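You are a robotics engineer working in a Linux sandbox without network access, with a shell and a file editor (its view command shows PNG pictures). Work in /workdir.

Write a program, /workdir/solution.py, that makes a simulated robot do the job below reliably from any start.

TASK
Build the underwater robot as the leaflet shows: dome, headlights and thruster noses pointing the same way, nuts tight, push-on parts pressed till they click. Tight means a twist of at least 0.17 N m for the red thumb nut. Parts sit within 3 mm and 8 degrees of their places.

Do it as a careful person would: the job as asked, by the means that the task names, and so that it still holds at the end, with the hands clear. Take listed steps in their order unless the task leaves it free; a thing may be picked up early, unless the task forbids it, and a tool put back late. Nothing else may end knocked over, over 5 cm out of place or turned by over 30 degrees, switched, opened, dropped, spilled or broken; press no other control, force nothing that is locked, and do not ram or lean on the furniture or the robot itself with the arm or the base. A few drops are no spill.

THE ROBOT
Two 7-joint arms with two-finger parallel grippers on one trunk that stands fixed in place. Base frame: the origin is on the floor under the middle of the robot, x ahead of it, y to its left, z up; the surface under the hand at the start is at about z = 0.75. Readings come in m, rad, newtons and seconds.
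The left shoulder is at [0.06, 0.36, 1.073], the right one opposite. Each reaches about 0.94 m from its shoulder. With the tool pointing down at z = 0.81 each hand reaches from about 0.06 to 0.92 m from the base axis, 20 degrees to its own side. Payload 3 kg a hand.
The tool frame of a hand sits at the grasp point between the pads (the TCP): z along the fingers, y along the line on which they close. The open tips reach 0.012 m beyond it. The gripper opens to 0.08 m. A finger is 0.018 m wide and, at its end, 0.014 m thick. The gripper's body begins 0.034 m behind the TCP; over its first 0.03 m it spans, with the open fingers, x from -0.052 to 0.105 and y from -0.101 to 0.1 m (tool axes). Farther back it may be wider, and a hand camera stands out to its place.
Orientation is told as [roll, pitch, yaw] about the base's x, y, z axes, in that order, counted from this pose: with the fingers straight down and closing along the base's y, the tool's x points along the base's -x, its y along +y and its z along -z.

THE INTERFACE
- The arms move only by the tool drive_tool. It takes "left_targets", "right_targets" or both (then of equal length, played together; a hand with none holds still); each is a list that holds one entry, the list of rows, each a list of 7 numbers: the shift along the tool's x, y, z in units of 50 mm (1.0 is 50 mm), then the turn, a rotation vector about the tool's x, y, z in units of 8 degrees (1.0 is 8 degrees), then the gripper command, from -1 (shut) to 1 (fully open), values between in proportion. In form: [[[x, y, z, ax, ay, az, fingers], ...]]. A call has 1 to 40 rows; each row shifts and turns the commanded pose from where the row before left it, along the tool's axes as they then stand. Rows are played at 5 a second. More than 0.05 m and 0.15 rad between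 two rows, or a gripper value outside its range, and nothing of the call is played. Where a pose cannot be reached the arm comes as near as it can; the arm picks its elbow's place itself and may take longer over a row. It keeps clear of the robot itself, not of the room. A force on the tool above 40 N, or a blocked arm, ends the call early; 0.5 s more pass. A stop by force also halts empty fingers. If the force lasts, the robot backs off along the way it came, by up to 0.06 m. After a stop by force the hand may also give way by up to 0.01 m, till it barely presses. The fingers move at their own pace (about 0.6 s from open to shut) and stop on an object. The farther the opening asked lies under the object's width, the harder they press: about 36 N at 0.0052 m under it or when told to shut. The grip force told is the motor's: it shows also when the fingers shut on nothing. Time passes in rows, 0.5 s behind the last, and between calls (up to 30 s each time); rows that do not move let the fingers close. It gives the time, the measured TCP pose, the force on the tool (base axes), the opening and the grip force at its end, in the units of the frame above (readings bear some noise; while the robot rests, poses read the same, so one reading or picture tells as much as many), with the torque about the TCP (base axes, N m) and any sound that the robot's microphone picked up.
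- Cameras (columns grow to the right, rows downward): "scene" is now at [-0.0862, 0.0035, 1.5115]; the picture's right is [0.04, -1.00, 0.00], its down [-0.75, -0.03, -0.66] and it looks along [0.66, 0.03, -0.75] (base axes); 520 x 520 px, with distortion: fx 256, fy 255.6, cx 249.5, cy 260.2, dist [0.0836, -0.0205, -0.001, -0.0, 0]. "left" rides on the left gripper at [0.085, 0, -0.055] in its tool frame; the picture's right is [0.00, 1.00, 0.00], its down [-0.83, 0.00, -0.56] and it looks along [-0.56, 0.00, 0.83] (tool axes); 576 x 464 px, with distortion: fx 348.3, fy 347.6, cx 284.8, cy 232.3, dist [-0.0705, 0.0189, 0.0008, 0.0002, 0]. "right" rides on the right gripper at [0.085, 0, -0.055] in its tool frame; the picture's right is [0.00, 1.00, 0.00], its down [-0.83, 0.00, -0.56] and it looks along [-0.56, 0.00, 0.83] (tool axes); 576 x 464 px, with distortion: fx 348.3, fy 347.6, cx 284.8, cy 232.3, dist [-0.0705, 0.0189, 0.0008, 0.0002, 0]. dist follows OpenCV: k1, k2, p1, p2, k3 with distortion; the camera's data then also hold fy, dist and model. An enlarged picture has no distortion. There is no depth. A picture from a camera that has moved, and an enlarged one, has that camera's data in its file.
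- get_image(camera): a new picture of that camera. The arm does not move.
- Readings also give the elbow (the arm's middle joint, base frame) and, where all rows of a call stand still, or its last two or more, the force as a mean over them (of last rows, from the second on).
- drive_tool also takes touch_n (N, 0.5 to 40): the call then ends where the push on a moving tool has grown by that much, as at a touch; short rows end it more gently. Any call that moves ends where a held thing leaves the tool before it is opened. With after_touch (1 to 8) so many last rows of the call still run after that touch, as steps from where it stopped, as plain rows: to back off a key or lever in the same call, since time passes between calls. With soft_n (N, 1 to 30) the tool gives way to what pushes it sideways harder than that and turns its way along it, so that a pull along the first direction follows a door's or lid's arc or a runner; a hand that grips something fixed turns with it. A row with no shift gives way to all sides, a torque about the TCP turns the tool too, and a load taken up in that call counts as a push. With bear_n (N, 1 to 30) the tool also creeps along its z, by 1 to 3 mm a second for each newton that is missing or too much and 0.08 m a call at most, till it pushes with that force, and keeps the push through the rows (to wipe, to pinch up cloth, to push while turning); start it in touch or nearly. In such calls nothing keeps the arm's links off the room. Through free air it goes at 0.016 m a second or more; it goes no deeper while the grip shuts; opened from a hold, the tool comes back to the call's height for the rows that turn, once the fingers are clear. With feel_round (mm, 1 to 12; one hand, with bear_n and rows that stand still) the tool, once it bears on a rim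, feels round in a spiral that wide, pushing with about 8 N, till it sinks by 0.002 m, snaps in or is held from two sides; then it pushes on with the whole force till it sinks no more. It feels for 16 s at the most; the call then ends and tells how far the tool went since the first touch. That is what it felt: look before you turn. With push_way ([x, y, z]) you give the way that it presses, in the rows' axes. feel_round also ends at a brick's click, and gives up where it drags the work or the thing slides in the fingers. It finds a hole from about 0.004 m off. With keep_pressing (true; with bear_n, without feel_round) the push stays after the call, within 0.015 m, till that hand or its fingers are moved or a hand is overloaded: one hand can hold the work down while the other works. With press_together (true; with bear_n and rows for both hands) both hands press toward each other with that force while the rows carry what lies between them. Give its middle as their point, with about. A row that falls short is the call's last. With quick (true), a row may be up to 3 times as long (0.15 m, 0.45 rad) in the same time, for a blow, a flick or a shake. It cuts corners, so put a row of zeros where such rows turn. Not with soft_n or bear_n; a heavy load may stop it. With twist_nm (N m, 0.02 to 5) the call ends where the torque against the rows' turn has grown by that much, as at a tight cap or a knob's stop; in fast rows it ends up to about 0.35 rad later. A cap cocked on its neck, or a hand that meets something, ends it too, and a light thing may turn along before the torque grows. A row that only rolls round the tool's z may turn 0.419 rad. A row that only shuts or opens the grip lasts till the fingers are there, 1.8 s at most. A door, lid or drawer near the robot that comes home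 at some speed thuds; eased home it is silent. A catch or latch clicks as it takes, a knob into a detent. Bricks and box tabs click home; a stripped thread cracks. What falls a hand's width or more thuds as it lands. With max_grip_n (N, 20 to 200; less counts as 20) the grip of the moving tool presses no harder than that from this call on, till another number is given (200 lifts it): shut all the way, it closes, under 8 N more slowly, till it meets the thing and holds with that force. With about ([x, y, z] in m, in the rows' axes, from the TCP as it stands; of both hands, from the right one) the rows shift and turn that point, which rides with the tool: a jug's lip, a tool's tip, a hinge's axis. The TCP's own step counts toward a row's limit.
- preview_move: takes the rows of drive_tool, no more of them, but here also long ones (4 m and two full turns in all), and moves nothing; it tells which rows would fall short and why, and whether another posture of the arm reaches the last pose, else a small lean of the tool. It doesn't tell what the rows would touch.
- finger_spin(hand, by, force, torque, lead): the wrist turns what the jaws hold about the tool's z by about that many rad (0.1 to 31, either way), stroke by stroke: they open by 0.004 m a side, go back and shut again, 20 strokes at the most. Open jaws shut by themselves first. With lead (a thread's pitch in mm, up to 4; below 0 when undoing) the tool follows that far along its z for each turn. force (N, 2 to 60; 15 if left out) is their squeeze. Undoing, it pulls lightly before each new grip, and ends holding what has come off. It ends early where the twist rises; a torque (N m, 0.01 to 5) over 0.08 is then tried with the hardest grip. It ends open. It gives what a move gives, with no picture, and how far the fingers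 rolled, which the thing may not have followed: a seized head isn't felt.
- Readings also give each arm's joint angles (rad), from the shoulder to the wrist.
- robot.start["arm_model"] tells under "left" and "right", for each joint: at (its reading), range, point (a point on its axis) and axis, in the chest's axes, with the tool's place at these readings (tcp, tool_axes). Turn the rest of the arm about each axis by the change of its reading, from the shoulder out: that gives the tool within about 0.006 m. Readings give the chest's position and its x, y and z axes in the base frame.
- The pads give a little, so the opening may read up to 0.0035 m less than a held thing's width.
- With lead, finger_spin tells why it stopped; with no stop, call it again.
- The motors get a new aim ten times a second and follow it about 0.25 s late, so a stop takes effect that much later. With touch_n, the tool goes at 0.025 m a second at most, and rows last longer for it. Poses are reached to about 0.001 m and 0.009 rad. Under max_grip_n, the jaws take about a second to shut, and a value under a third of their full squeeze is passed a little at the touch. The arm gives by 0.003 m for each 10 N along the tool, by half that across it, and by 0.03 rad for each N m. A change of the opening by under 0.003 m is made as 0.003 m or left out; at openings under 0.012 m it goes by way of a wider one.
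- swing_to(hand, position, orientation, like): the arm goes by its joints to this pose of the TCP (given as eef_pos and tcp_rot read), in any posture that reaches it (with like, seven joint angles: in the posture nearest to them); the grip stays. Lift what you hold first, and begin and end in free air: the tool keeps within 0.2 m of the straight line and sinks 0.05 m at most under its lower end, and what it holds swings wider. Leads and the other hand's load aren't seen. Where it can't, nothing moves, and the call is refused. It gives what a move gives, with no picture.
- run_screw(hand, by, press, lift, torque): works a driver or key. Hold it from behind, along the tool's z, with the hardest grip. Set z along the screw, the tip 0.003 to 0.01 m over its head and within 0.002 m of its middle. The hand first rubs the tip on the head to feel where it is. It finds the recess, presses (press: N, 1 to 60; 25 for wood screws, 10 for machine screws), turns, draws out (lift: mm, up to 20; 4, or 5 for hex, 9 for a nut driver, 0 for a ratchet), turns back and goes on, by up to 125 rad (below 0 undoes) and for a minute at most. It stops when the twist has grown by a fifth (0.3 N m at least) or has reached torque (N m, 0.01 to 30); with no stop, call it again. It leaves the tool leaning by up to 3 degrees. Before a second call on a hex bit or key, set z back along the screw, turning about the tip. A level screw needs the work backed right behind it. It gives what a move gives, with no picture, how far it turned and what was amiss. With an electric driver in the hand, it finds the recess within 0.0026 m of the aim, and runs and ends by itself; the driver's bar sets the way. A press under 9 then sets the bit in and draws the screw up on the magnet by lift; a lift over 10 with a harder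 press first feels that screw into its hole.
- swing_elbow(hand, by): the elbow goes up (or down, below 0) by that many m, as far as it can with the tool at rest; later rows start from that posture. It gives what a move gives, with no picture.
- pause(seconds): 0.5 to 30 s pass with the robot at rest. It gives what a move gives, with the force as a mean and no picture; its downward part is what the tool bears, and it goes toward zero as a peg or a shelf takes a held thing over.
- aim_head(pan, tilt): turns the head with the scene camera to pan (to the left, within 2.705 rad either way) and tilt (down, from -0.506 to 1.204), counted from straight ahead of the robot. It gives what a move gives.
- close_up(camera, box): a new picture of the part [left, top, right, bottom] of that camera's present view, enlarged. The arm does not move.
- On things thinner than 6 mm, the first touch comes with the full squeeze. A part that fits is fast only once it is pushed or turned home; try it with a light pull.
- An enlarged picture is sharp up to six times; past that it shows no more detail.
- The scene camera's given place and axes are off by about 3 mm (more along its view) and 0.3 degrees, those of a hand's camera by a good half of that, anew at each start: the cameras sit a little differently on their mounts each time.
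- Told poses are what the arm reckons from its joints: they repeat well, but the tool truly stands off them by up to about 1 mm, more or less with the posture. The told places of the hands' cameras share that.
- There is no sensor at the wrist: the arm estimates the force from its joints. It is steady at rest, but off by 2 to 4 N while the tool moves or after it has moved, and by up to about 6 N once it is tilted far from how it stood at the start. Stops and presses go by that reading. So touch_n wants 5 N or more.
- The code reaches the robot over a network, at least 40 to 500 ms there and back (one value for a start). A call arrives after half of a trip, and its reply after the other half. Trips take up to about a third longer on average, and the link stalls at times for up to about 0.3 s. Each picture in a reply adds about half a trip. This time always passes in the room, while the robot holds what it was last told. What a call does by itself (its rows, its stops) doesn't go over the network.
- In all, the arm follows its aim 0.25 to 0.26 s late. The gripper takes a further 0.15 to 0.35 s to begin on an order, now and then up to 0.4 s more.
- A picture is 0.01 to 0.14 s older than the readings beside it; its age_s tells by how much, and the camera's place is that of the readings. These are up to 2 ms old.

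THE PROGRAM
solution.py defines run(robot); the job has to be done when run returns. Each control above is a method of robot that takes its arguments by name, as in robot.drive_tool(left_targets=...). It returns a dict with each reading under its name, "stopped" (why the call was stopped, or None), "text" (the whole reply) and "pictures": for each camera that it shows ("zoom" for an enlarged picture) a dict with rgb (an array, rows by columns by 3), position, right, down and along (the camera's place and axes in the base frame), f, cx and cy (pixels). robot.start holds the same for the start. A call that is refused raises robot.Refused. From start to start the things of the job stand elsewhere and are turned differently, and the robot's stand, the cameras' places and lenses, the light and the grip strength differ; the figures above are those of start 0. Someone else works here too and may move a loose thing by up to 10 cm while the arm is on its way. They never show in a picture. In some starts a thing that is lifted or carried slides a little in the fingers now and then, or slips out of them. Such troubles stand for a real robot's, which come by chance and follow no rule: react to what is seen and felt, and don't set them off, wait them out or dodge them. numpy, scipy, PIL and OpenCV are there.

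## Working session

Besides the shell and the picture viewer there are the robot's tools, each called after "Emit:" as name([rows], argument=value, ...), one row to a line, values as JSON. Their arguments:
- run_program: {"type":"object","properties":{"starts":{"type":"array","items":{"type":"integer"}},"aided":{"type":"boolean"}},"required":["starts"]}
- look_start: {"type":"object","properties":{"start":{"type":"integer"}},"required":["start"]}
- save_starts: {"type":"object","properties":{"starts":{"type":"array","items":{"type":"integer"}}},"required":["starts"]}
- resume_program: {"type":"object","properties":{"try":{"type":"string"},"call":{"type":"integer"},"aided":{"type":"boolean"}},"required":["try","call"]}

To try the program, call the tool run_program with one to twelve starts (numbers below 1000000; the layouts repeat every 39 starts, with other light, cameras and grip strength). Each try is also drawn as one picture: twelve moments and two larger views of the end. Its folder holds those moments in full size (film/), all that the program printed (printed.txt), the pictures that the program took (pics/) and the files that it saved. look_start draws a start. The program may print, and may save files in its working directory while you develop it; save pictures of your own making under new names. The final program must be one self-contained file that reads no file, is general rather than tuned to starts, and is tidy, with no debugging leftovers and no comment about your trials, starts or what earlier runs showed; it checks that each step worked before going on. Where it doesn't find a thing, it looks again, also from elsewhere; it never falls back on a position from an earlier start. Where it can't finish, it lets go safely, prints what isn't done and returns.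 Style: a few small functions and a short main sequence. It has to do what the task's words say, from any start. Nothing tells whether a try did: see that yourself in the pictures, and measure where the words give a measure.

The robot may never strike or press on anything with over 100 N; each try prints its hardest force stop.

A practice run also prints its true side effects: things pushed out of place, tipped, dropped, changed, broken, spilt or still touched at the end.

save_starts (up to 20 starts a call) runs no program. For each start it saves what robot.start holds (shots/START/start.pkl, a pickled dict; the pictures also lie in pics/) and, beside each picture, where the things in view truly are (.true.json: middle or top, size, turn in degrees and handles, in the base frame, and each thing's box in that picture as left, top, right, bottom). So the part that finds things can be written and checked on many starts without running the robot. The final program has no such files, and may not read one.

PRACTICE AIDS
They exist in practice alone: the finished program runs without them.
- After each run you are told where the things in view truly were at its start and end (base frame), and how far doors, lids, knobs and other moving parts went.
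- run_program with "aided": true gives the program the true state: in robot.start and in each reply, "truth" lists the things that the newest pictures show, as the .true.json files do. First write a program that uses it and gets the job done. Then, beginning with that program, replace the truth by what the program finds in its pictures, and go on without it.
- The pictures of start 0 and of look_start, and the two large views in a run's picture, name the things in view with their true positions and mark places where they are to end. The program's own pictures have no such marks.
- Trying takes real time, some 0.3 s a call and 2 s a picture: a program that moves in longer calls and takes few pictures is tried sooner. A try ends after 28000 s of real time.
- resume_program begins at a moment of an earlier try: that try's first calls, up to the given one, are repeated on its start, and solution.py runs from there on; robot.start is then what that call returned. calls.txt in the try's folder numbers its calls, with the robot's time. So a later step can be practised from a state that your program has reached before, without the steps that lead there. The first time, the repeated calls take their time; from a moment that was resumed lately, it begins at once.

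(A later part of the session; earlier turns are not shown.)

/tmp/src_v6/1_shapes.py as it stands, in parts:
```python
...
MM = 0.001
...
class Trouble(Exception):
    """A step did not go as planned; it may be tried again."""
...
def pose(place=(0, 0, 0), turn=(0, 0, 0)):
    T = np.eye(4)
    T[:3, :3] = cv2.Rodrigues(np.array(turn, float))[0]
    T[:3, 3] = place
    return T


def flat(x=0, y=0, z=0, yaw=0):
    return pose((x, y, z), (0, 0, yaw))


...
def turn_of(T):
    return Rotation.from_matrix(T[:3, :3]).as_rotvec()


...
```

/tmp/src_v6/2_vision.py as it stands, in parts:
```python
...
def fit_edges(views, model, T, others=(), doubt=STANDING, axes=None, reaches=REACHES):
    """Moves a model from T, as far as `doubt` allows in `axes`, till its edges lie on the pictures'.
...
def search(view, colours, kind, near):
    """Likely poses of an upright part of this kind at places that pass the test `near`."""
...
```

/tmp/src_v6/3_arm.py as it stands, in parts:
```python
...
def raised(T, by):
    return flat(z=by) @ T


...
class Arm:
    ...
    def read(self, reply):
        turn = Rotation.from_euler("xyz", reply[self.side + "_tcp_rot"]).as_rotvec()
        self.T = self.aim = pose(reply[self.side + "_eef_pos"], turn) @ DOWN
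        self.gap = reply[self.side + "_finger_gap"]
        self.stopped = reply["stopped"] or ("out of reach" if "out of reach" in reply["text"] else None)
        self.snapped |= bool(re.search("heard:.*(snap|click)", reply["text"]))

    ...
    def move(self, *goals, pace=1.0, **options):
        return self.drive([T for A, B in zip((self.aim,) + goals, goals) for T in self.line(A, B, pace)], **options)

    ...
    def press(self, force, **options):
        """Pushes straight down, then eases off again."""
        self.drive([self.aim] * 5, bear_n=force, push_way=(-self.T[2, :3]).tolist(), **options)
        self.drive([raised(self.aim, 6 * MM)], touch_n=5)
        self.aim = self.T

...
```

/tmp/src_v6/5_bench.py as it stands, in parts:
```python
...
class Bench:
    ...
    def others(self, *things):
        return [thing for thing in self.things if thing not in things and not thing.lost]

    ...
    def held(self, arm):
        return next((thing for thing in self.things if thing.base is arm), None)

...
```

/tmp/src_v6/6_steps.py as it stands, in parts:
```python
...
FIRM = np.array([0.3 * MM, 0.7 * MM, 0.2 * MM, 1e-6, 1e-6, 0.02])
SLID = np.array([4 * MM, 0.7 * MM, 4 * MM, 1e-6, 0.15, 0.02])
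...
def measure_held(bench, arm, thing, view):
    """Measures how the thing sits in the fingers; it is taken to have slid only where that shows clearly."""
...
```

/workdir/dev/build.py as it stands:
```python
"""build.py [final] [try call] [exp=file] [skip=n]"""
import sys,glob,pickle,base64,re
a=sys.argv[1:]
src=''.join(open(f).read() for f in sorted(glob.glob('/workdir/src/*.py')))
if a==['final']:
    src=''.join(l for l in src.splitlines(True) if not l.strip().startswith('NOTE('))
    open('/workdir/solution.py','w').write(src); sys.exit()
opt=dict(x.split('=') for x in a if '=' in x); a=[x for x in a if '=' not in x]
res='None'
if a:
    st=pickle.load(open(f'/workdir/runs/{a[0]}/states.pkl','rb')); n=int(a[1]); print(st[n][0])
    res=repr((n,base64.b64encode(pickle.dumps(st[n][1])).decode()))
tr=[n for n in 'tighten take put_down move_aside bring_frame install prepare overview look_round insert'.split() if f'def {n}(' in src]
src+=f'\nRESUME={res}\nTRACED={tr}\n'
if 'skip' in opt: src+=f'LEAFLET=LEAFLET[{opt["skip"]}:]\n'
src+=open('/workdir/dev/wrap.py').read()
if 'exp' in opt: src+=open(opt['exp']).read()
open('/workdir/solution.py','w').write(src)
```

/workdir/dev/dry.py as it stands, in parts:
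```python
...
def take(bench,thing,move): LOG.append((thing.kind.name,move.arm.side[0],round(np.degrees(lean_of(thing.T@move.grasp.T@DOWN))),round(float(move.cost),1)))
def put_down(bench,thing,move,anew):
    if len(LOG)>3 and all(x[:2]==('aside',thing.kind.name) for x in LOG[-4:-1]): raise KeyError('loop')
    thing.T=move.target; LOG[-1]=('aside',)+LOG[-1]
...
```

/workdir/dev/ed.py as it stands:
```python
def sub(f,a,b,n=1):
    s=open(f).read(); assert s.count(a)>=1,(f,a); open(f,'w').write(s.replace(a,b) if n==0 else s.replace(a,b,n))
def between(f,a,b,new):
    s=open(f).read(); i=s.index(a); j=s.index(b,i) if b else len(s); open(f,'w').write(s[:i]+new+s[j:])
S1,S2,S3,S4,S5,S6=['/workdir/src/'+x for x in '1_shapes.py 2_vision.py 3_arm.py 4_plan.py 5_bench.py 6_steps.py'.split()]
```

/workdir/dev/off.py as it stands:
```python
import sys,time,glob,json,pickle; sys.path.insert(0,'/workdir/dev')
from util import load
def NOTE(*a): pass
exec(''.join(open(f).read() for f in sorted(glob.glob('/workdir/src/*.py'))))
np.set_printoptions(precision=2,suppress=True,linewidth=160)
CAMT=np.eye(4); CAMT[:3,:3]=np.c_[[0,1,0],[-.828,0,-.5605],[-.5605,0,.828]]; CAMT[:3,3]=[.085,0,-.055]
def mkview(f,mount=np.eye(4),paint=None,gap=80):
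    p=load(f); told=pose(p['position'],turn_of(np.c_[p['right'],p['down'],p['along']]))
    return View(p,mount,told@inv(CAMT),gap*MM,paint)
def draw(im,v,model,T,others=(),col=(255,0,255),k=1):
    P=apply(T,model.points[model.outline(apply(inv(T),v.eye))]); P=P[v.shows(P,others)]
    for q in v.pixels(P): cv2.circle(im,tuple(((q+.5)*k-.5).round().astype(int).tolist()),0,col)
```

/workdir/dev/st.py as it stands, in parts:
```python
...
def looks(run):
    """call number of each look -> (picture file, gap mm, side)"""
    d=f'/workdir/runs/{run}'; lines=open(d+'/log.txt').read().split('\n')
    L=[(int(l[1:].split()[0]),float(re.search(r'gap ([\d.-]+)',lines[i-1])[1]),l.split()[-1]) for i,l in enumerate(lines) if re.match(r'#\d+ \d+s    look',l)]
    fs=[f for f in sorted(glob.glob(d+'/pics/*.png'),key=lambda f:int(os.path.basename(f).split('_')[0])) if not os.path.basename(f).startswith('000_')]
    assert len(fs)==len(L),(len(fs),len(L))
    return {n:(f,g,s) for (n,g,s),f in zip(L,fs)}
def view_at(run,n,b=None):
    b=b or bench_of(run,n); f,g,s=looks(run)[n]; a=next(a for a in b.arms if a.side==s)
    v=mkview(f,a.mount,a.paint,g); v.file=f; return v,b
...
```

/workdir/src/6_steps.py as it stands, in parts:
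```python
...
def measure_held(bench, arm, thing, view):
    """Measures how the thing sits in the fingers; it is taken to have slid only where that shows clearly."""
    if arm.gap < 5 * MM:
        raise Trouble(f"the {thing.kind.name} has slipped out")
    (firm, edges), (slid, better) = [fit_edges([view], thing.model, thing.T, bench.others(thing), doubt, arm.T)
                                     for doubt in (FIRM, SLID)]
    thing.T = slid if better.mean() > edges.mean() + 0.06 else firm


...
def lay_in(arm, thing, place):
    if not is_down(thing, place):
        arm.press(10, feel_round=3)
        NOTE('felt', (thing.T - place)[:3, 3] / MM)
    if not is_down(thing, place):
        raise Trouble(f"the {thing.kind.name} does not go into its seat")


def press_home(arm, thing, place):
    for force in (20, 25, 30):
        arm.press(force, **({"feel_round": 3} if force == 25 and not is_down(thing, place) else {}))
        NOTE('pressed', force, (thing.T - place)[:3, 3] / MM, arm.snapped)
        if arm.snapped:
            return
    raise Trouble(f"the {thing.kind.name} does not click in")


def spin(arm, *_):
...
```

```bash
cd /workdir; cat > /tmp/a1.py <<'E'
exec(open('/workdir/dev/st.py').read())
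run='029_start88'
L=looks(run)
cv2.imwrite('/tmp/o.png',np.hstack([cv2.imread(L[n][0]) for n in (188,201)]))
E
python3 /tmp/a1.py; cat > /tmp/a6.py <<'E'
import glob,re,numpy as np
rows=[]
for f in sorted(glob.glob('/workdir/runs/02[789]_*/log.txt')):
    L=open(f).read().split('\n'); i=0; ctx=''
    while i<len(L)-1:
        if re.search(r'> (insert|put_down)',L[i]): ctx=L[i].split()[3]
        p=r'#(\d+) \S+\s+fit (.*?) moved \[(.*?)\] \[(.*?)\] share ([\d.]+)'
        m=re.match(p,L[i]); m2=m and re.match(p,L[i+1])
        if m and m2 and m[2]==m2[2] and m[2] not in('frame','deck'):
            b=max((m,m2),key=lambda m:float(m[5]))
            rows.append((float(b[5]),f.split('/')[-2],b[1],ctx,b[2],b[3],b[4]))
            i+=1
        i+=1
rows.sort()
s=np.array([r[0] for r in rows]); print(len(s),np.percentile(s,[1,5,10,25,50]))
for r in rows[:40]: print(*r)
E
python3 /tmp/a6.py
```

```text
1012 [0.7311 0.8    0.85   0.9    0.95  ]
0.25 029_start88 201 put_down headlight -2.18 -0.76 -0.96 -0.01 3.73 -0.58
0.41 028_start57 622 insert float -0.67 1.11 -2.42 0.00 -0.77 -0.56
0.49 029_start88 276 put_down headlight 0.71 -0.29 4.11 -0.03 -4.45 -0.01
0.49 029_start91 453 insert pressure hull -4.89 -0.23 -0.16 -0.01 2.42 -0.18
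0.55 029_start89 637 insert float -0.02 -0.77 -1.96 0.00 -0.27 -0.31
0.6 027_start80 688 insert float -3.39 1.06 0.71 0.03 9.35 -0.18
0.67 028_start56 310 insert pressure hull -0.06 -0.59 -0.00 -0.13 0.09 -0.32
0.68 028_start56 399 put_down pressure hull 0.04 -0.09 0.02 -0.02 -0.00 -0.05
0.72 029_start81 537 insert propeller -1.69 -1.86 0.70 -1.80 3.12 0.20
0.73 028_start56 671 insert propeller 0.65 0.48 -0.07 -0.00 0.00 0.20
0.73 028_start81 455 insert propeller 0.17 -0.12 0.06 -0.01 -0.01 0.23
0.74 027_start51 96 put_down propeller guard 0.49 -1.67 -0.60 0.26 0.15 0.31
0.74 027_start80 540 insert propeller 0.02 -0.04 0.09 -0.28 0.16 0.04
0.74 028_start56 319 put_down pressure hull 0.01 0.40 0.09 0.08 -0.05 0.20
0.75 027_start79 380 put_down pressure hull 0.54 2.23 0.24 -0.07 0.24 0.70
0.75 028_start52 79 put_down propeller guard 0.59 1.32 -1.54 -0.64 0.37 -0.18
0.75 029_start51 96 put_down propeller guard -0.47 -0.45 -0.10 -0.00 -0.00 0.18
0.75 029_start56 508 insert propeller -0.56 0.22 -0.05 0.00 0.00 0.20
0.75 029_start84 292 insert pressure hull 2.28 0.37 1.42 0.01 0.45 0.04
0.76 027_start80 537 insert propeller 0.16 -0.06 0.54 -1.45 0.83 0.08
0.76 029_start90 495 insert propeller 4.51 1.40 -0.75 3.02 -5.26 0.25
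0.76 029_start90 96 put_down propeller guard 1.36 -0.96 -0.94 0.09 0.05 0.40
0.77 027_start51 586 put_down propeller -0.68 -0.78 1.08 -3.25 3.22 -0.02
0.77 027_start79 576 insert propeller -0.80 0.53 0.03 0.00 -0.00 -0.27
0.77 029_start88 465 insert thruster -0.25 -2.18 -0.48 -1.75 -0.00 0.34
0.77 029_start88 694 insert propeller 0.45 0.74 0.00 0.00 -0.00 0.08
0.77 029_start89 640 insert float -0.17 -0.06 -4.95 0.00 -0.50 0.24
0.77 029_start90 545 insert propeller 0.52 1.00 0.02 2.68 -0.73 0.24
0.78 027_start49 81 put_down propeller guard 2.11 0.24 -0.90 0.08 0.29 0.07
0.78 027_start51 542 put_down propeller -0.06 -0.35 1.55 -0.89 1.54 0.04
0.78 028_start57 62 put_down propeller guard 2.72 0.08 -1.36 -0.16 -0.16 -0.11
0.78 029_start87 375 insert pressure hull 0.01 -0.27 0.00 -0.15 -0.00 -0.39
0.78 029_start91 62 put_down propeller guard -1.48 -2.28 -1.35 -0.19 -0.05 0.08
0.78 029_start91 675 insert propeller -0.23 0.59 0.24 0.08 -0.14 -0.03
0.79 027_start48 77 put_down propeller guard 1.96 -2.11 -1.54 0.45 0.26 -0.01
0.79 027_start51 528 insert propeller -2.13 -1.19 1.03 -1.08 1.88 -0.06
0.79 027_start51 62 put_down propeller guard -0.50 -1.79 -0.98 -0.39 -0.11 0.16
0.79 027_start79 47 put_down propeller guard -2.34 -1.00 -1.00 0.20 -0.11 0.34
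0.79 027_start80 516 insert propeller -0.10 0.80 -0.05 -0.00 0.00 -0.13
0.79 028_start39 77 put_down propeller guard -0.76 -2.18 -0.58 0.18 0.11 0.10
```

View /tmp/o.png

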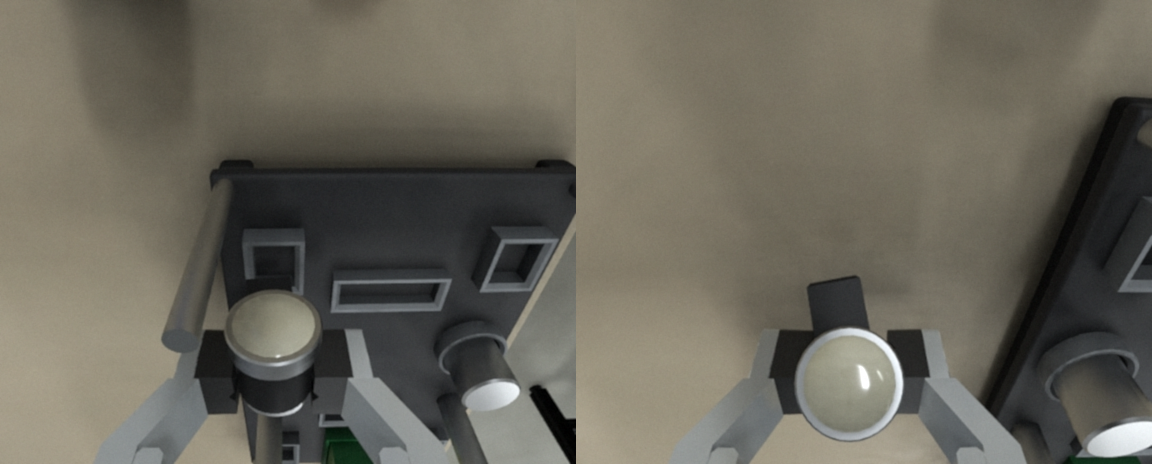

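```bash
cd /workdir; cat > /tmp/p.py <<'E'
exec(open('/workdir/dev/ed.py').read())
between(S6,'    (firm, edges), (slid, better)','def put_down','''    before, others = thing.T, bench.others(thing)
    thing.T, edges = fit_edges([view], thing.model, before, others, FIRM, arm.T)
    for turn, drop in product((0, 0.3, -0.3, 0.6, -0.6, 0.9, -0.9), (0, 5 * MM, -5 * MM)):
        pivot = arm.T @ flat(z=5 * MM)
        start = pivot @ pose((0, 0, drop), (0, turn, 0)) @ inv(pivot) @ before
        T, better = fit_edges([view], thing.model, start, others, SLID, arm.T)
        if better.mean() > edges.mean() + 0.06 + 0.1 * abs(turn):
            thing.T, edges = T, better
        if edges.mean() > 0.65:
            break
    NOTE('held', thing.kind.name, (inv(before) @ thing.T)[:3, 3] / MM, np.degrees(turn_of(inv(before) @ thing.T)), 'share', edges.mean())
    if norm(turn_of(inv(before) @ thing.T)) > 0.25:
        raise Trouble(f"the {thing.kind.name} has turned in the fingers")


''')
sub(S6,'''        arm.press(10, feel_round=3)
''','''        arm.press(10, feel_round=3)
        arm.move(raised(arm.aim, -10 * MM), pace=0.035, touch_n=8)
''')
sub(S6,'''        if arm.snapped:
            return
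    raise Trouble(f"the {thing.kind.name} does not click in")''','''        if arm.snapped:
            return
        if norm((thing.T - place)[:2, 3]) > 5 * MM:
            break
    raise Trouble(f"the {thing.kind.name} does not click in")''')
E
python3 /tmp/p.py; cat > /tmp/a7.py <<'E'
exec(open('/workdir/dev/st.py').read())
def NOTE(*a): print(*a,end=' ')
ims=[]
for run,n in [('029_start88',201),('028_start57',622),('029_start88',276),('029_start91',453),('029_start89',637),('027_start80',688)]:
    v,b=view_at(run,n); arm=next(a for a in b.arms if b.held(a)); arm.T=v.tool; th=b.held(arm); t=time.time()
    print(run,n,end=' ')
    try: measure_held(b,arm,th,v)
    except Trouble as e: print(e,end=' ')
    print(round(time.time()-t,1))
    im=cv2.resize(cv2.imread(v.file),None,fx=2,fy=2); draw(im,v,th.model,th.T,b.others(th),(255,0,255),2); ims.append(im[400:,300:860])
cv2.imwrite('/tmp/o.png',np.vstack([np.hstack(ims[:3]),np.hstack(ims[3:])]))
E
python3 /tmp/a7.py
```

```text
029_start88 201 held headlight [ 9.01 -0.25 10.12] [  0.03 -23.92  -0.21] share 0.83830845 the headlight has turned in the fingers 0.3
028_start57 622 held float [ 0.09  1.14 -5.96] [ 0.    0.02 -0.3 ] share 0.9460258 0.1
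029_start88 276 held headlight [-7.75 -0.07  5.93] [-0.09  9.44 -0.05] share 0.70466983 0.1
029_start91 453 held pressure hull [-1.41 -0.61 -1.5 ] [-0.    4.18 -0.15] share 0.8785177 0.2
029_start89 637 held float [-0.79 -0.82 -7.02] [-0.01 -2.19 -0.25] share 0.98825365 0.2
027_start80 688 held float [-0.37  0.68 -5.48] [ 0.   -0.27 -0.27] share 0.9631902 0.2
```

View /tmp/o.png

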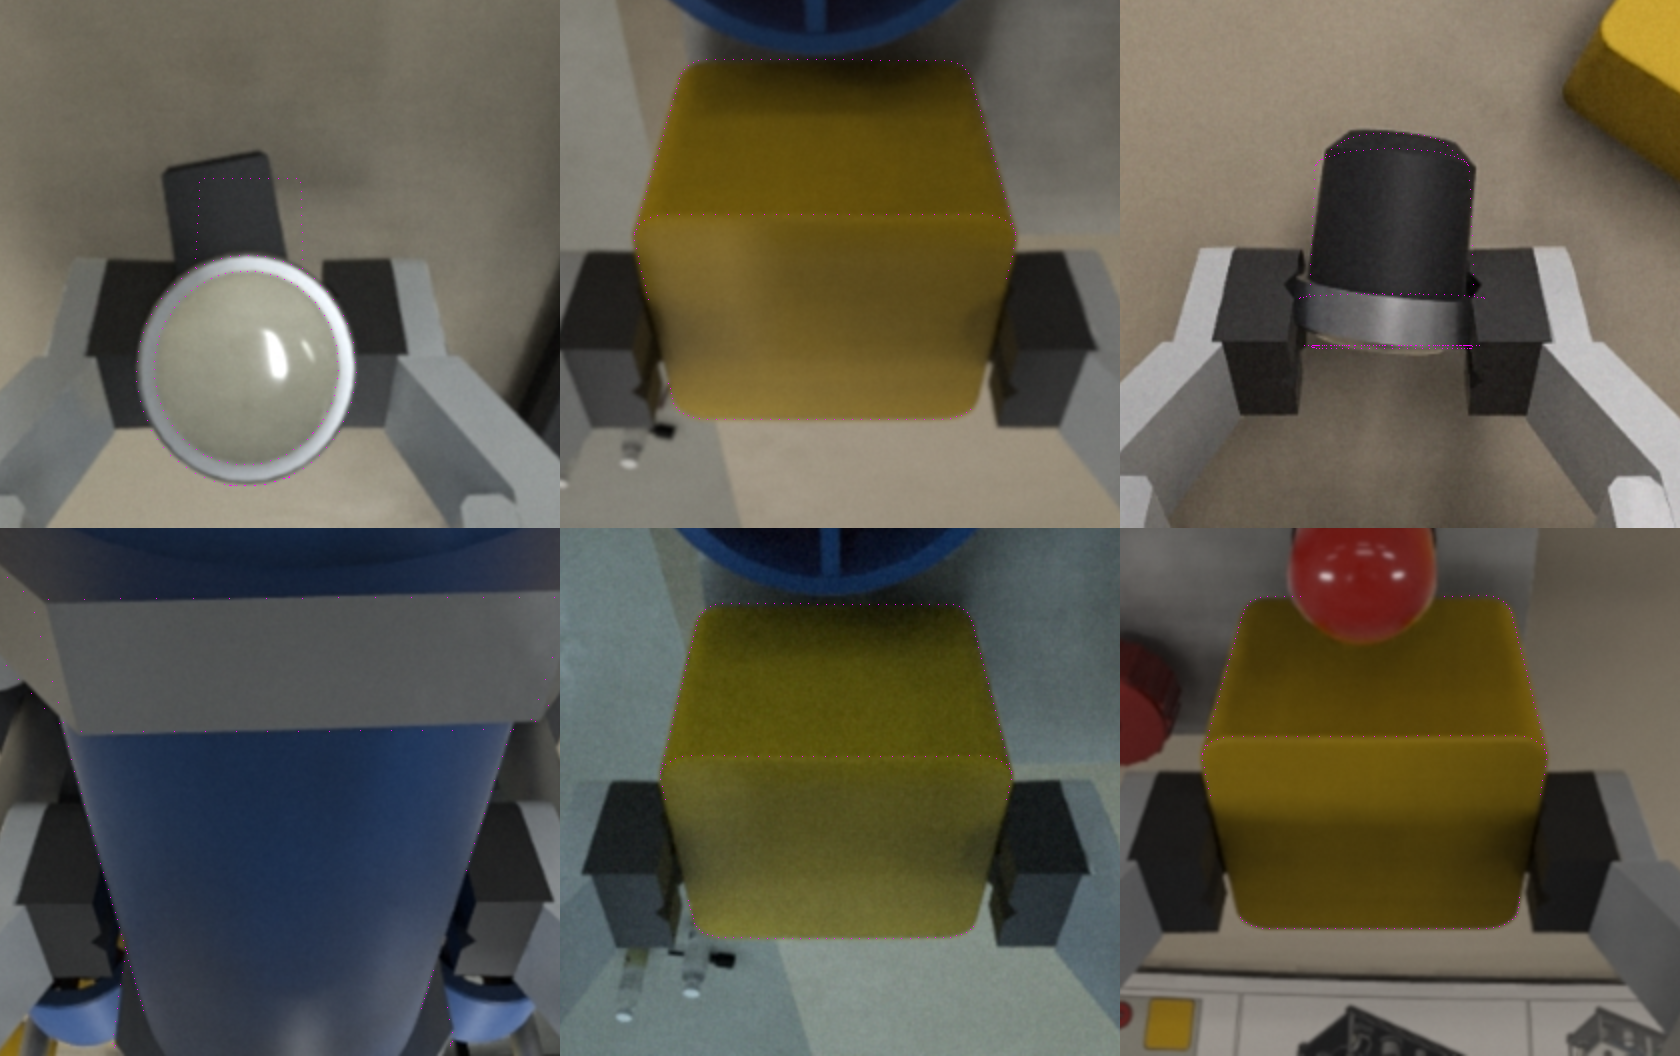

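```bash
cd /workdir; sed -i 's/if edges.mean() > 0.65:/if edges.mean() > 0.7:/' src/6_steps.py; python3 dev/build.py; rm -rf /tmp/src_v7; cp -r src /tmp/src_v7
```

```text
(no output)
```

Emit:
run_program(starts=[92,93,94,95,96,97,117,118,119,120,121,122])

```text
start 92: the program ran to its end; ended at 2800 s after 1021 calls; force stops 0; side effects: none; picture: runs/030_start92/film.png
truly, at the start (base frame, m): vehicle frame middle [0.804, 0.09, 0.794], turned -85.0 degrees; pressure hull middle [0.917, -0.12, 0.779], turned -89.0 degrees; vehicle deck middle [0.848, 0.345, 0.767], turned -78.0 degrees; ballast weight middle [0.668, -0.009, 0.764], turned -80.0 degrees; ballast weight middle [0.787, -0.073, 0.764], turned -105.0 degrees; battery pack middle [0.805, -0.29, 0.768], turned -75.0 degrees; thruster middle [0.591, -0.021, 0.774], turned -112.0 degrees; headlight middle [0.705, -0.226, 0.769], turned -118.0 degrees; red thumb nut middle [0.764, -0.157, 0.757], turned -73.0 degrees; propeller middle [0.694, -0.166, 0.759], turned -74.0 degrees; propeller guard middle [0.674, 0.166, 0.764], turned -59.0 degrees; float middle [0.656, 0.25, 0.766], turned -85.0 degrees; float middle [0.577, 0.248, 0.766], turned -89.0 degrees; thruster middle [0.59, -0.152, 0.774], turned -61.0 degrees; headlight middle [0.781, -0.349, 0.769], turned -127.0 degrees; red thumb nut middle [0.695, -0.107, 0.757], turned -105.0 degrees
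truly, at the end (base frame, m): vehicle frame middle [0.627, 0.061, 0.794], turned -90.0 degrees; vehicle deck middle [0.628, 0.061, 0.843], turned -90.0 degrees; ballast weight middle [0.582, 0.038, 0.778], turned -68.0 degrees; headlight middle [0.582, -0.017, 0.783], turned -89.0 degrees; red thumb nut middle [0.677, 0.089, 0.838], turned -82.0 degrees; propeller middle [0.673, 0.036, 0.844], turned -89.0 degrees; propeller guard middle [0.673, 0.039, 0.845], turned -91.0 degrees; float middle [0.672, 0.141, 0.847], turned 0.0 degrees; float middle [0.584, 0.141, 0.847], turned 0.0 degrees; thruster middle [0.582, 0.133, 0.789], turned -90.0 degrees; headlight middle [0.672, -0.017, 0.783], turned -89.0 degrees; red thumb nut middle [0.577, 0.089, 0.838], turned -125.0 degrees; propeller middle [0.583, 0.036, 0.844], turned -90.0 degrees; propeller guard middle [0.583, 0.039, 0.845], turned -90.0 degrees; float middle [0.584, -0.019, 0.847], turned -90.0 degrees; float middle [0.672, -0.019, 0.847], turned 179.0 degrees

start 93: the program ran to its end; ended at 1767 s after 704 calls; force stops 0; side effects: none; picture: runs/030_start93/film.png
truly, at the start (base frame, m): vehicle frame middle [0.783, 0.063, 0.794], turned -85.0 degrees; pressure hull middle [0.866, -0.171, 0.779], turned -84.0 degrees; vehicle deck middle [0.867, 0.381, 0.767], turned -120.0 degrees; ballast weight middle [0.783, -0.083, 0.764], turned -80.0 degrees; ballast weight middle [0.801, -0.171, 0.764], turned -87.0 degrees; battery pack middle [0.833, -0.319, 0.768], turned -98.0 degrees; thruster middle [0.725, -0.094, 0.774], turned -106.0 degrees; headlight middle [0.731, -0.246, 0.769], turned -91.0 degrees; red thumb nut middle [0.588, 0.012, 0.757], turned -111.0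 degrees; propeller middle [0.639, -0.226, 0.759], turned -102.0 degrees; propeller guard middle [0.663, 0.183, 0.764], turned -90.0 degrees; float middle [0.624, 0.252, 0.766], turned -76.0 degrees; float middle [0.696, 0.312, 0.766], turned -76.0 degrees; thruster middle [0.703, -0.169, 0.774], turned -84.0 degrees; headlight middle [0.788, -0.274, 0.769], turned -86.0 degrees; red thumb nut middle [0.614, -0.163, 0.757], turned -85.0 degrees
truly, at the end (base frame, m): vehicle frame middle [0.673, -0.001, 0.794], turned -90.0 degrees; pressure hull middle [0.673, -0.026, 0.792], turned -90.0 degrees; vehicle deck middle [0.673, -0.002, 0.843], turned -90.0 degrees; ballast weight middle [0.628, -0.023, 0.778], turned -162.0 degrees; thruster middle [0.627, 0.072, 0.789], turned -90.0 degrees; headlight middle [0.718, -0.078, 0.783], turned -90.0 degrees; red thumb nut middle [0.723, 0.028, 0.838], turned 139.0 degrees; propeller guard middle [0.718, -0.024, 0.845], turned -31.0 degrees; float middle [0.628, -0.081, 0.847], turned 180.0 degrees; float middle [0.716, -0.082, 0.847], turned 179.0 degrees; headlight middle [0.628, -0.078, 0.783], turned -90.0 degrees; red thumb nut middle [0.623, 0.027, 0.838], turned -73.0 degrees; propeller middle [0.628, -0.026, 0.844], turned -92.0 degrees; propeller guard middle [0.628, -0.023, 0.845], turned -90.0 degrees; float middle [0.717, 0.078, 0.847], turned -1.0 degrees; float middle [0.629, 0.079, 0.847], turned -2.0 degrees

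start 94: the program ran to its end; ended at 1648 s after 665 calls; force stops 0; side effects: none; picture: runs/030_start94/film.png
truly, at the start (base frame, m): vehicle frame middle [0.794, 0.08, 0.794], turned -90.0 degrees; pressure hull middle [0.878, -0.142, 0.779], turned -68.0 degrees; vehicle deck middle [0.833, 0.386, 0.767], turned -93.0 degrees; ballast weight middle [0.685, -0.016, 0.764], turned -106.0 degrees; ballast weight middle [0.768, -0.085, 0.764], turned -94.0 degrees; battery pack middle [0.849, -0.259, 0.768], turned -70.0 degrees; thruster middle [0.779, -0.144, 0.774], turned -68.0 degrees; headlight middle [0.589, -0.197, 0.769], turned -57.0 degrees; red thumb nut middle [0.586, -0.041, 0.757], turned -121.0 degrees; propeller middle [0.706, -0.271, 0.759], turned -105.0 degrees; propeller guard middle [0.608, 0.152, 0.764], turned -111.0 degrees; float middle [0.708, 0.242, 0.766], turned -101.0 degrees; float middle [0.691, 0.326, 0.766], turned -122.0 degrees; thruster middle [0.714, -0.108, 0.774], turned -100.0 degrees; headlight middle [0.746, -0.353, 0.769], turned -73.0 degrees; red thumb nut middle [0.623, -0.109, 0.757], turned -66.0 degrees
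truly, at the end (base frame, m): vehicle frame middle [0.621, 0.061, 0.794], turned -89.0 degrees; vehicle deck middle [0.621, 0.061, 0.843], turned -89.0 degrees; ballast weight middle [0.577, 0.037, 0.778], turned 177.0 degrees; headlight middle [0.668, -0.015, 0.783], turned -88.0 degrees; red thumb nut middle [0.67, 0.09, 0.838], turned -145.0 degrees; propeller guard middle [0.666, 0.04, 0.845], turned -89.0 degrees; float middle [0.667, -0.018, 0.847], turned -89.0 degrees; float middle [0.575, 0.14, 0.847], turned 2.0 degrees; thruster middle [0.574, 0.132, 0.789], turned -90.0 degrees; headlight middle [0.578, -0.017, 0.783], turned -89.0 degrees; red thumb nut middle [0.57, 0.088, 0.838], turned -64.0 degrees; propeller middle [0.576, 0.035, 0.844], turned -88.0 degrees; propeller guard middle [0.576, 0.038, 0.845], turned -88.0 degrees; float middle [0.663, 0.142, 0.847], turned -89.0 degrees; float middle [0.579, -0.02, 0.847], turned -88.0 degrees; beacon middle [0.619, 0.141, 0.855], turned -4.0 degrees

start 95: the program ran to its end; ended at 1752 s after 687 calls; force stops 1, the hardest at 40 N; side effects: none; picture: runs/030_start95/film.png
truly, at the start (base frame, m): vehicle frame middle [0.779, 0.079, 0.794], turned -77.0 degrees; pressure hull middle [0.871, -0.162, 0.779], turned -95.0 degrees; vehicle deck middle [0.817, 0.333, 0.767], turned -89.0 degrees; ballast weight middle [0.808, -0.096, 0.764], turned -95.0 degrees; ballast weight middle [0.788, -0.146, 0.764], turned -77.0 degrees; battery pack middle [0.86, -0.311, 0.768], turned -109.0 degrees; thruster middle [0.627, 0.0, 0.774], turned -72.0 degrees; headlight middle [0.715, -0.226, 0.769], turned -71.0 degrees; red thumb nut middle [0.643, -0.092, 0.757],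 turned -106.0 degrees; propeller middle [0.612, -0.215, 0.759], turned -109.0 degrees; propeller guard middle [0.646, 0.18, 0.764], turned -92.0 degrees; float middle [0.703, 0.252, 0.766], turned -96.0 degrees; float middle [0.627, 0.298, 0.766], turned -69.0 degrees; thruster middle [0.708, -0.155, 0.774], turned -91.0 degrees; headlight middle [0.663, -0.35, 0.769], turned -121.0 degrees; red thumb nut middle [0.576, -0.133, 0.757], turned -81.0 degrees
truly, at the end (base frame, m): vehicle frame middle [0.617, 0.063, 0.794], turned -91.0 degrees; vehicle deck middle [0.618, 0.063, 0.843], turned -90.0 degrees; ballast weight middle [0.571, 0.042, 0.778], turned -36.0 degrees; headlight middle [0.571, -0.013, 0.783], turned -91.0 degrees; red thumb nut middle [0.567, 0.092, 0.838], turned -91.0 degrees; propeller guard middle [0.662, 0.041, 0.845], turned -31.0 degrees; float middle [0.661, -0.017, 0.847], turned -90.0 degrees; float middle [0.574, 0.143, 0.847], turned -91.0 degrees; thruster middle [0.573, 0.136, 0.789], turned -91.0 degrees; headlight middle [0.661, -0.015, 0.783], turned -90.0 degrees; red thumb nut middle [0.667, 0.091, 0.838], turned -128.0 degrees; propeller middle [0.572, 0.039, 0.844], turned -90.0 degrees; propeller guard middle [0.572, 0.041, 0.845], turned -90.0 degrees; float middle [0.662, 0.143, 0.847], turned 0.0 degrees; float middle [0.573, -0.017, 0.847], turned -90.0 degrees; beacon middle [0.618, 0.143, 0.855], turned -158.0 degrees

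start 96: the program ran to its end; ended at 1804 s after 727 calls; force stops 0; side effects: none; picture: runs/030_start96/film.png
truly, at the start (base frame, m): vehicle frame middle [0.782, 0.074, 0.794], turned -92.0 degrees; pressure hull middle [0.904, -0.195, 0.779], turned -89.0 degrees; vehicle deck middle [0.84, 0.358, 0.767], turned -90.0 degrees; ballast weight middle [0.675, 0.004, 0.764], turned -92.0 degrees; ballast weight middle [0.798, -0.105, 0.764], turned -123.0 degrees; battery pack middle [0.862, -0.302, 0.768], turned -91.0 degrees; thruster middle [0.713, -0.125, 0.774], turned -80.0 degrees; headlight middle [0.797, -0.29, 0.769], turned -71.0 degrees; red thumb nut middle [0.637, -0.07, 0.757], turned -69.0 degrees; propeller middle [0.744, -0.188, 0.759], turned -93.0 degrees; propeller guard middle [0.665, 0.149, 0.764], turned -95.0 degrees; float middle [0.652, 0.235, 0.766], turned -80.0 degrees; float middle [0.659, 0.323, 0.766], turned -105.0 degrees; thruster middle [0.799, -0.165, 0.774], turned -71.0 degrees; headlight middle [0.587, -0.256, 0.769], turned -59.0 degrees; red thumb nut middle [0.585, -0.068, 0.757], turned -61.0 degrees
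truly, at the end (base frame, m): vehicle frame middle [0.642, 0.041, 0.794], turned -90.0 degrees; pressure hull middle [0.642, 0.014, 0.792], turned -90.0 degrees; vehicle deck middle [0.643, 0.04, 0.843], turned -90.0 degrees; ballast weight middle [0.598, 0.019, 0.778], turned -73.0 degrees; thruster middle [0.597, 0.113, 0.789], turned -90.0 degrees; headlight middle [0.598, -0.037, 0.783], turned -90.0 degrees; red thumb nut middle [0.692, 0.069, 0.838], turned -84.0 degrees; propeller middle [0.598, 0.015, 0.844], turned -90.0 degrees; propeller guard middle [0.598, 0.018, 0.845], turned 151.0 degrees; float middle [0.687, -0.04, 0.847], turned -90.0 degrees; float middle [0.599, -0.04, 0.847], turned -180.0 degrees; headlight middle [0.688, -0.036, 0.783], turned -90.0 degrees; red thumb nut middle [0.592, 0.069, 0.838], turned -59.0 degrees; propeller guard middle [0.688, 0.018, 0.845], turned -90.0 degrees; float middle [0.686, 0.12, 0.847], turned 0.0 degrees; float middle [0.598, 0.12, 0.847], turned 0.0 degrees

start 97: the program ran to its end; ended at 1706 s after 773 calls; force stops 0; side effects: none; picture: runs/030_start97/film.png
truly, at the start (base frame, m): vehicle frame middle [0.815, 0.078, 0.794], turned -86.0 degrees; pressure hull middle [0.852, -0.144, 0.779], turned -97.0 degrees; vehicle deck middle [0.846, 0.376, 0.767], turned -61.0 degrees; ballast weight middle [0.777, -0.084, 0.764], turned -86.0 degrees; ballast weight middle [0.778, -0.155, 0.764], turned -83.0 degrees; battery pack middle [0.782, -0.28, 0.768], turned -73.0 degrees; thruster middle [0.683, -0.034, 0.774], turned -82.0 degrees; headlight middle [0.712, -0.236, 0.769], turned -105.0 degrees; red thumb nut middle [0.615, -0.077, 0.757], turned -95.0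 degrees; propeller middle [0.667, -0.168, 0.759], turned -95.0 degrees; propeller guard middle [0.647, 0.16, 0.764], turned -60.0 degrees; float middle [0.607, 0.24, 0.766], turned -86.0 degrees; float middle [0.691, 0.261, 0.766], turned -104.0 degrees; thruster middle [0.719, -0.168, 0.774], turned -82.0 degrees; headlight middle [0.844, -0.249, 0.769], turned -119.0 degrees; red thumb nut middle [0.616, -0.156, 0.757], turned -97.0 degrees
truly, at the end (base frame, m): vehicle frame middle [0.643, 0.04, 0.794], turned -90.0 degrees; pressure hull middle [0.643, 0.014, 0.792], turned -89.0 degrees; vehicle deck middle [0.643, 0.041, 0.843], turned -89.0 degrees; ballast weight middle [0.598, 0.018, 0.778], turned -41.0 degrees; headlight middle [0.688, -0.038, 0.783], turned -89.0 degrees; red thumb nut middle [0.693, 0.069, 0.838], turned -105.0 degrees; propeller middle [0.598, 0.016, 0.844], turned -97.0 degrees; propeller guard middle [0.599, 0.018, 0.845], turned -149.0 degrees; float middle [0.599, 0.12, 0.847], turned 1.0 degrees; float middle [0.688, -0.039, 0.847], turned -90.0 degrees; thruster middle [0.597, 0.113, 0.789], turned -91.0 degrees; headlight middle [0.598, -0.037, 0.783], turned -89.0 degrees; red thumb nut middle [0.593, 0.068, 0.838], turned -175.0 degrees; propeller guard middle [0.689, 0.019, 0.845], turned -89.0 degrees; float middle [0.687, 0.121, 0.847], turned 1.0 degrees; float middle [0.6, -0.04, 0.847], turned -89.0 degrees

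start 117: the program ran to its end; ended at 1708 s after 712 calls; force stops 1, the hardest at 40 N; side effects: none; picture: runs/030_start117/film.png
truly, at the start (base frame, m): vehicle frame middle [0.757, 0.061, 0.794], turned -90.0 degrees; pressure hull middle [0.854, -0.134, 0.779], turned -95.0 degrees; vehicle deck middle [0.926, 0.357, 0.767], turned -65.0 degrees; ballast weight middle [0.867, -0.03, 0.764], turned -120.0 degrees; ballast weight middle [0.651, -0.037, 0.764], turned -98.0 degrees; battery pack middle [0.912, -0.322, 0.768], turned -117.0 degrees; thruster middle [0.774, -0.109, 0.774], turned -98.0 degrees; headlight middle [0.777, -0.168, 0.769], turned -67.0 degrees; red thumb nut middle [0.577, -0.016, 0.757], turned -107.0 degrees; propeller middle [0.746, -0.229, 0.759], turned -83.0 degrees; propeller guard middle [0.606, 0.163, 0.764], turned -85.0 degrees; float middle [0.622, 0.254, 0.766], turned -58.0 degrees; float middle [0.724, 0.233, 0.766], turned -126.0 degrees; thruster middle [0.713, -0.121, 0.774], turned -62.0 degrees; headlight middle [0.6, -0.199, 0.769], turned -123.0 degrees; red thumb nut middle [0.584, -0.078, 0.757], turned -73.0 degrees
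truly, at the end (base frame, m): vehicle frame middle [0.634, 0.039, 0.794], turned -90.0 degrees; pressure hull middle [0.634, 0.012, 0.792], turned -90.0 degrees; vehicle deck middle [0.635, 0.039, 0.843], turned -90.0 degrees; ballast weight middle [0.589, 0.017, 0.778], turned -91.0 degrees; headlight middle [0.589, -0.038, 0.783], turned -91.0 degrees; red thumb nut middle [0.584, 0.067, 0.838], turned -75.0 degrees; propeller middle [0.59, 0.014, 0.844], turned -89.0 degrees; propeller guard middle [0.59, 0.017, 0.845], turned -89.0 degrees; float middle [0.591, 0.119, 0.847], turned 1.0 degrees; float middle [0.679, 0.119, 0.847], turned 0.0 degrees; thruster middle [0.589, 0.112, 0.789], turned -90.0 degrees; headlight middle [0.679, -0.039, 0.783], turned -90.0 degrees; red thumb nut middle [0.684, 0.067, 0.838], turned -143.0 degrees; propeller middle [0.68, 0.014, 0.844], turned -90.0 degrees; propeller guard middle [0.68, 0.017, 0.845], turned -150.0 degrees; float middle [0.68, -0.041, 0.847], turned -90.0 degrees

start 118: the program ran to its end; ended at 1958 s after 807 calls; force stops 0; side effects: none; picture: runs/030_start118/film.png
truly, at the start (base frame, m): vehicle frame middle [0.783, 0.077, 0.794], turned -89.0 degrees; pressure hull middle [0.911, -0.199, 0.779], turned -66.0 degrees; vehicle deck middle [0.816, 0.356, 0.767], turned -94.0 degrees; ballast weight middle [0.776, -0.068, 0.764], turned -103.0 degrees; ballast weight middle [0.795, -0.14, 0.764], turned -96.0 degrees; battery pack middle [0.796, -0.293, 0.768], turned -107.0 degrees; thruster middle [0.666, 0.005, 0.774], turned -127.0 degrees; headlight middle [0.714, -0.222, 0.769], turned -125.0 degrees; red thumb nut middle [0.658, -0.082, 0.757], turned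 -75.0 degrees; propeller middle [0.704, -0.15, 0.759], turned -81.0 degrees; propeller guard middle [0.616, 0.165, 0.764], turned -110.0 degrees; float middle [0.684, 0.243, 0.766], turned -88.0 degrees; float middle [0.598, 0.293, 0.766], turned -105.0 degrees; thruster middle [0.6, -0.138, 0.774], turned -85.0 degrees; headlight middle [0.599, -0.228, 0.769], turned -90.0 degrees; red thumb nut middle [0.718, -0.073, 0.757], turned -116.0 degrees
truly, at the end (base frame, m): vehicle frame middle [0.621, 0.06, 0.794], turned -89.0 degrees; vehicle deck middle [0.621, 0.059, 0.843], turned -89.0 degrees; ballast weight middle [0.576, 0.038, 0.778], turned -171.0 degrees; thruster middle [0.575, 0.132, 0.789], turned -89.0 degrees; headlight middle [0.576, -0.018, 0.783], turned -90.0 degrees; red thumb nut middle [0.57, 0.088, 0.838], turned -77.0 degrees; propeller middle [0.576, 0.034, 0.844], turned -90.0 degrees; propeller guard middle [0.576, 0.037, 0.845], turned -148.0 degrees; float middle [0.666, -0.02, 0.847], turned -90.0 degrees; float middle [0.576, 0.139, 0.847], turned 0.0 degrees; headlight middle [0.666, -0.017, 0.783], turned -89.0 degrees; red thumb nut middle [0.67, 0.089, 0.838], turned -146.0 degrees; propeller middle [0.666, 0.035, 0.844], turned -92.0 degrees; propeller guard middle [0.666, 0.038, 0.845], turned -98.0 degrees; float middle [0.664, 0.14, 0.847], turned 0.0 degrees; float middle [0.578, -0.021, 0.847], turned -89.0 degrees

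start 119: the program ran to its end; ended at 1519 s after 652 calls; force stops 0; side effects: none; picture: runs/030_start119/film.png
truly, at the start (base frame, m): vehicle frame middle [0.752, 0.096, 0.794], turned -91.0 degrees; pressure hull middle [0.889, -0.068, 0.779], turned -69.0 degrees; vehicle deck middle [0.838, 0.392, 0.767], turned -107.0 degrees; ballast weight middle [0.719, -0.054, 0.764], turned -76.0 degrees; ballast weight middle [0.772, -0.169, 0.764], turned -96.0 degrees; battery pack middle [0.791, -0.326, 0.768], turned -106.0 degrees; thruster middle [0.776, -0.109, 0.774], turned -115.0 degrees; headlight middle [0.72, -0.174, 0.769], turned -70.0 degrees; red thumb nut middle [0.634, -0.088, 0.757], turned -97.0 degrees; propeller middle [0.665, -0.221, 0.759], turned -83.0 degrees; propeller guard middle [0.609, 0.184, 0.764], turned -96.0 degrees; float middle [0.641, 0.256, 0.766], turned -92.0 degrees; float middle [0.669, 0.335, 0.766], turned -77.0 degrees; thruster middle [0.831, -0.193, 0.774], turned -97.0 degrees; headlight middle [0.587, -0.287, 0.769], turned -83.0 degrees; red thumb nut middle [0.659, -0.15, 0.757], turned -93.0 degrees
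truly, at the end (base frame, m): vehicle frame middle [0.64, 0.041, 0.794], turned -90.0 degrees; pressure hull middle [0.64, 0.016, 0.792], turned -90.0 degrees; vehicle deck middle [0.64, 0.042, 0.843], turned -90.0 degrees; ballast weight middle [0.595, 0.019, 0.778], turned -64.0 degrees; thruster middle [0.595, 0.114, 0.789], turned -91.0 degrees; headlight middle [0.595, -0.036, 0.783], turned -90.0 degrees; red thumb nut middle [0.69, 0.069, 0.838], turned -131.0 degrees; propeller middle [0.595, 0.017, 0.844], turned -90.0 degrees; propeller guard middle [0.595, 0.019, 0.845], turned -89.0 degrees; float middle [0.596, 0.121, 0.847], turned 0.0 degrees; float middle [0.596, -0.039, 0.847], turned -90.0 degrees; headlight middle [0.685, -0.036, 0.783], turned -90.0 degrees; red thumb nut middle [0.59, 0.069, 0.838], turned -79.0 degrees; propeller guard middle [0.685, 0.02, 0.845], turned -150.0 degrees; float middle [0.684, 0.122, 0.847], turned -89.0 degrees; float middle [0.684, -0.038, 0.847], turned -90.0 degrees

start 120: the program ran to its end; ended at 2223 s after 789 calls; force stops 0; side effects: none; picture: runs/030_start120/film.png
truly, at the start (base frame, m): vehicle frame middle [0.797, 0.072, 0.794], turned -96.0 degrees; pressure hull middle [0.87, -0.196, 0.779], turned -70.0 degrees; vehicle deck middle [0.913, 0.335, 0.767], turned -90.0 degrees; ballast weight middle [0.764, -0.098, 0.764], turned -86.0 degrees; ballast weight middle [0.771, -0.165, 0.764], turned -105.0 degrees; battery pack middle [0.822, -0.341, 0.768], turned -84.0 degrees; thruster middle [0.71, -0.1, 0.774], turned -116.0 degrees; headlight middle [0.744, -0.26, 0.769], turned -104.0 degrees; red thumb nut middle [0.625, -0.092, 0.757], turned -79.0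 degrees; propeller middle [0.67, -0.223, 0.759], turned -82.0 degrees; propeller guard middle [0.669, 0.173, 0.764], turned -112.0 degrees; float middle [0.788, 0.264, 0.766], turned -52.0 degrees; float middle [0.778, 0.371, 0.766], turned -61.0 degrees; thruster middle [0.713, -0.165, 0.774], turned -104.0 degrees; headlight middle [0.745, -0.311, 0.769], turned -123.0 degrees; red thumb nut middle [0.609, -0.138, 0.757], turned -80.0 degrees
truly, at the end (base frame, m): vehicle frame middle [0.643, 0.039, 0.794], turned -85.0 degrees; pressure hull middle [0.646, 0.012, 0.792], turned -85.0 degrees; vehicle deck middle [0.643, 0.039, 0.843], turned -85.0 degrees; ballast weight middle [0.601, 0.014, 0.778], turned -85.0 degrees; headlight middle [0.605, -0.041, 0.783], turned -85.0 degrees; red thumb nut middle [0.69, 0.071, 0.838], turned -100.0 degrees; propeller guard middle [0.6, 0.013, 0.845], turned 154.0 degrees; float middle [0.68, 0.122, 0.847], turned -86.0 degrees; float middle [0.606, -0.044, 0.847], turned -175.0 degrees; thruster middle [0.592, 0.108, 0.789], turned -86.0 degrees; headlight middle [0.694, -0.034, 0.783], turned -85.0 degrees; red thumb nut middle [0.591, 0.063, 0.838], turned -74.0 degrees; propeller middle [0.6, 0.011, 0.844], turned -86.0 degrees; propeller guard middle [0.69, 0.021, 0.845], turned -85.0 degrees; float middle [0.593, 0.115, 0.847], turned -85.0 degrees; float middle [0.694, -0.037, 0.847], turned -175.0 degrees

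start 121: the program ran to its end; ended at 2442 s after 934 calls; force stops 0; side effects: none; picture: runs/030_start121/film.png
truly, at the start (base frame, m): vehicle frame middle [0.778, 0.056, 0.794], turned -91.0 degrees; pressure hull middle [0.857, -0.168, 0.779], turned -94.0 degrees; vehicle deck middle [0.833, 0.362, 0.767], turned -90.0 degrees; ballast weight middle [0.878, -0.007, 0.764], turned -122.0 degrees; ballast weight middle [0.775, -0.094, 0.764], turned -71.0 degrees; battery pack middle [0.904, -0.292, 0.768], turned -79.0 degrees; thruster middle [0.594, -0.018, 0.774], turned -125.0 degrees; headlight middle [0.814, -0.279, 0.769], turned -80.0 degrees; red thumb nut middle [0.613, -0.089, 0.757], turned -115.0 degrees; propeller middle [0.753, -0.223, 0.759], turned -109.0 degrees; propeller guard middle [0.668, 0.159, 0.764], turned -98.0 degrees; float middle [0.635, 0.234, 0.766], turned -110.0 degrees; float middle [0.712, 0.244, 0.766], turned -103.0 degrees; thruster middle [0.777, -0.169, 0.774], turned -80.0 degrees; headlight middle [0.759, -0.285, 0.769], turned -113.0 degrees; red thumb nut middle [0.704, -0.179, 0.757], turned -104.0 degrees
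truly, at the end (base frame, m): vehicle frame middle [0.623, 0.059, 0.794], turned -91.0 degrees; vehicle deck middle [0.623, 0.058, 0.843], turned -90.0 degrees; ballast weight middle [0.578, 0.037, 0.778], turned -108.0 degrees; thruster middle [0.578, 0.132, 0.789], turned -91.0 degrees; headlight middle [0.577, -0.018, 0.783], turned -91.0 degrees; red thumb nut middle [0.573, 0.088, 0.838], turned -128.0 degrees; propeller guard middle [0.668, 0.036, 0.845], turned -91.0 degrees; float middle [0.668, 0.138, 0.847], turned 0.0 degrees; float middle [0.58, 0.139, 0.847], turned 0.0 degrees; headlight middle [0.667, -0.019, 0.783], turned -90.0 degrees; red thumb nut middle [0.673, 0.087, 0.838], turned -133.0 degrees; propeller middle [0.578, 0.034, 0.844], turned -91.0 degrees; propeller guard middle [0.578, 0.037, 0.845], turned 149.0 degrees; float middle [0.578, -0.021, 0.847], turned -91.0 degrees; float middle [0.666, -0.022, 0.847], turned 179.0 degrees; beacon middle [0.624, 0.138, 0.855], turned -70.0 degrees

start 122: the program ran to its end; ended at 2327 s after 902 calls; force stops 0; side effects: none; picture: runs/030_start122/film.png
truly, at the start (base frame, m): vehicle frame middle [0.824, 0.088, 0.794], turned -95.0 degrees; pressure hull middle [0.874, -0.141, 0.779], turned -94.0 degrees; vehicle deck middle [0.909, 0.357, 0.767], turned -68.0 degrees; ballast weight middle [0.795, -0.088, 0.764], turned -65.0 degrees; ballast weight middle [0.771, -0.155, 0.764], turned -128.0 degrees; battery pack middle [0.854, -0.305, 0.768], turned -76.0 degrees; thruster middle [0.593, -0.071, 0.774], turned -124.0 degrees; headlight middle [0.803, -0.278, 0.769], turned -102.0 degrees; red thumb nut middle [0.702, 0.026, 0.757], turned -122.0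 degrees; propeller middle [0.593, -0.184, 0.759], turned -103.0 degrees; propeller guard middle [0.629, 0.147, 0.764], turned -97.0 degrees; float middle [0.656, 0.235, 0.766], turned -90.0 degrees; float middle [0.682, 0.321, 0.766], turned -115.0 degrees; thruster middle [0.716, -0.084, 0.774], turned -68.0 degrees; headlight middle [0.798, -0.329, 0.769], turned -108.0 degrees; red thumb nut middle [0.749, -0.212, 0.757], turned -129.0 degrees
truly, at the end (base frame, m): vehicle frame middle [0.648, 0.002, 0.794], turned -88.0 degrees; pressure hull middle [0.65, -0.024, 0.792], turned -88.0 degrees; vehicle deck middle [0.648, 0.002, 0.843], turned -88.0 degrees; ballast weight middle [0.605, -0.022, 0.778], turned 11.0 degrees; headlight middle [0.606, -0.076, 0.783], turned -88.0 degrees; red thumb nut middle [0.597, 0.029, 0.838], turned -167.0 degrees; propeller middle [0.604, -0.024, 0.844], turned -89.0 degrees; propeller guard middle [0.604, -0.022, 0.845], turned -148.0 degrees; float middle [0.695, -0.076, 0.847], turned -87.0 degrees; float middle [0.689, 0.084, 0.847], turned -88.0 degrees; thruster middle [0.601, 0.073, 0.789], turned -88.0 degrees; headlight middle [0.696, -0.074, 0.783], turned -88.0 degrees; red thumb nut middle [0.697, 0.032, 0.838], turned 76.0 degrees; propeller middle [0.694, -0.021, 0.844], turned -87.0 degrees; propeller guard middle [0.694, -0.018, 0.845], turned -88.0 degrees; float middle [0.601, 0.08, 0.847], turned 3.0 degrees
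```

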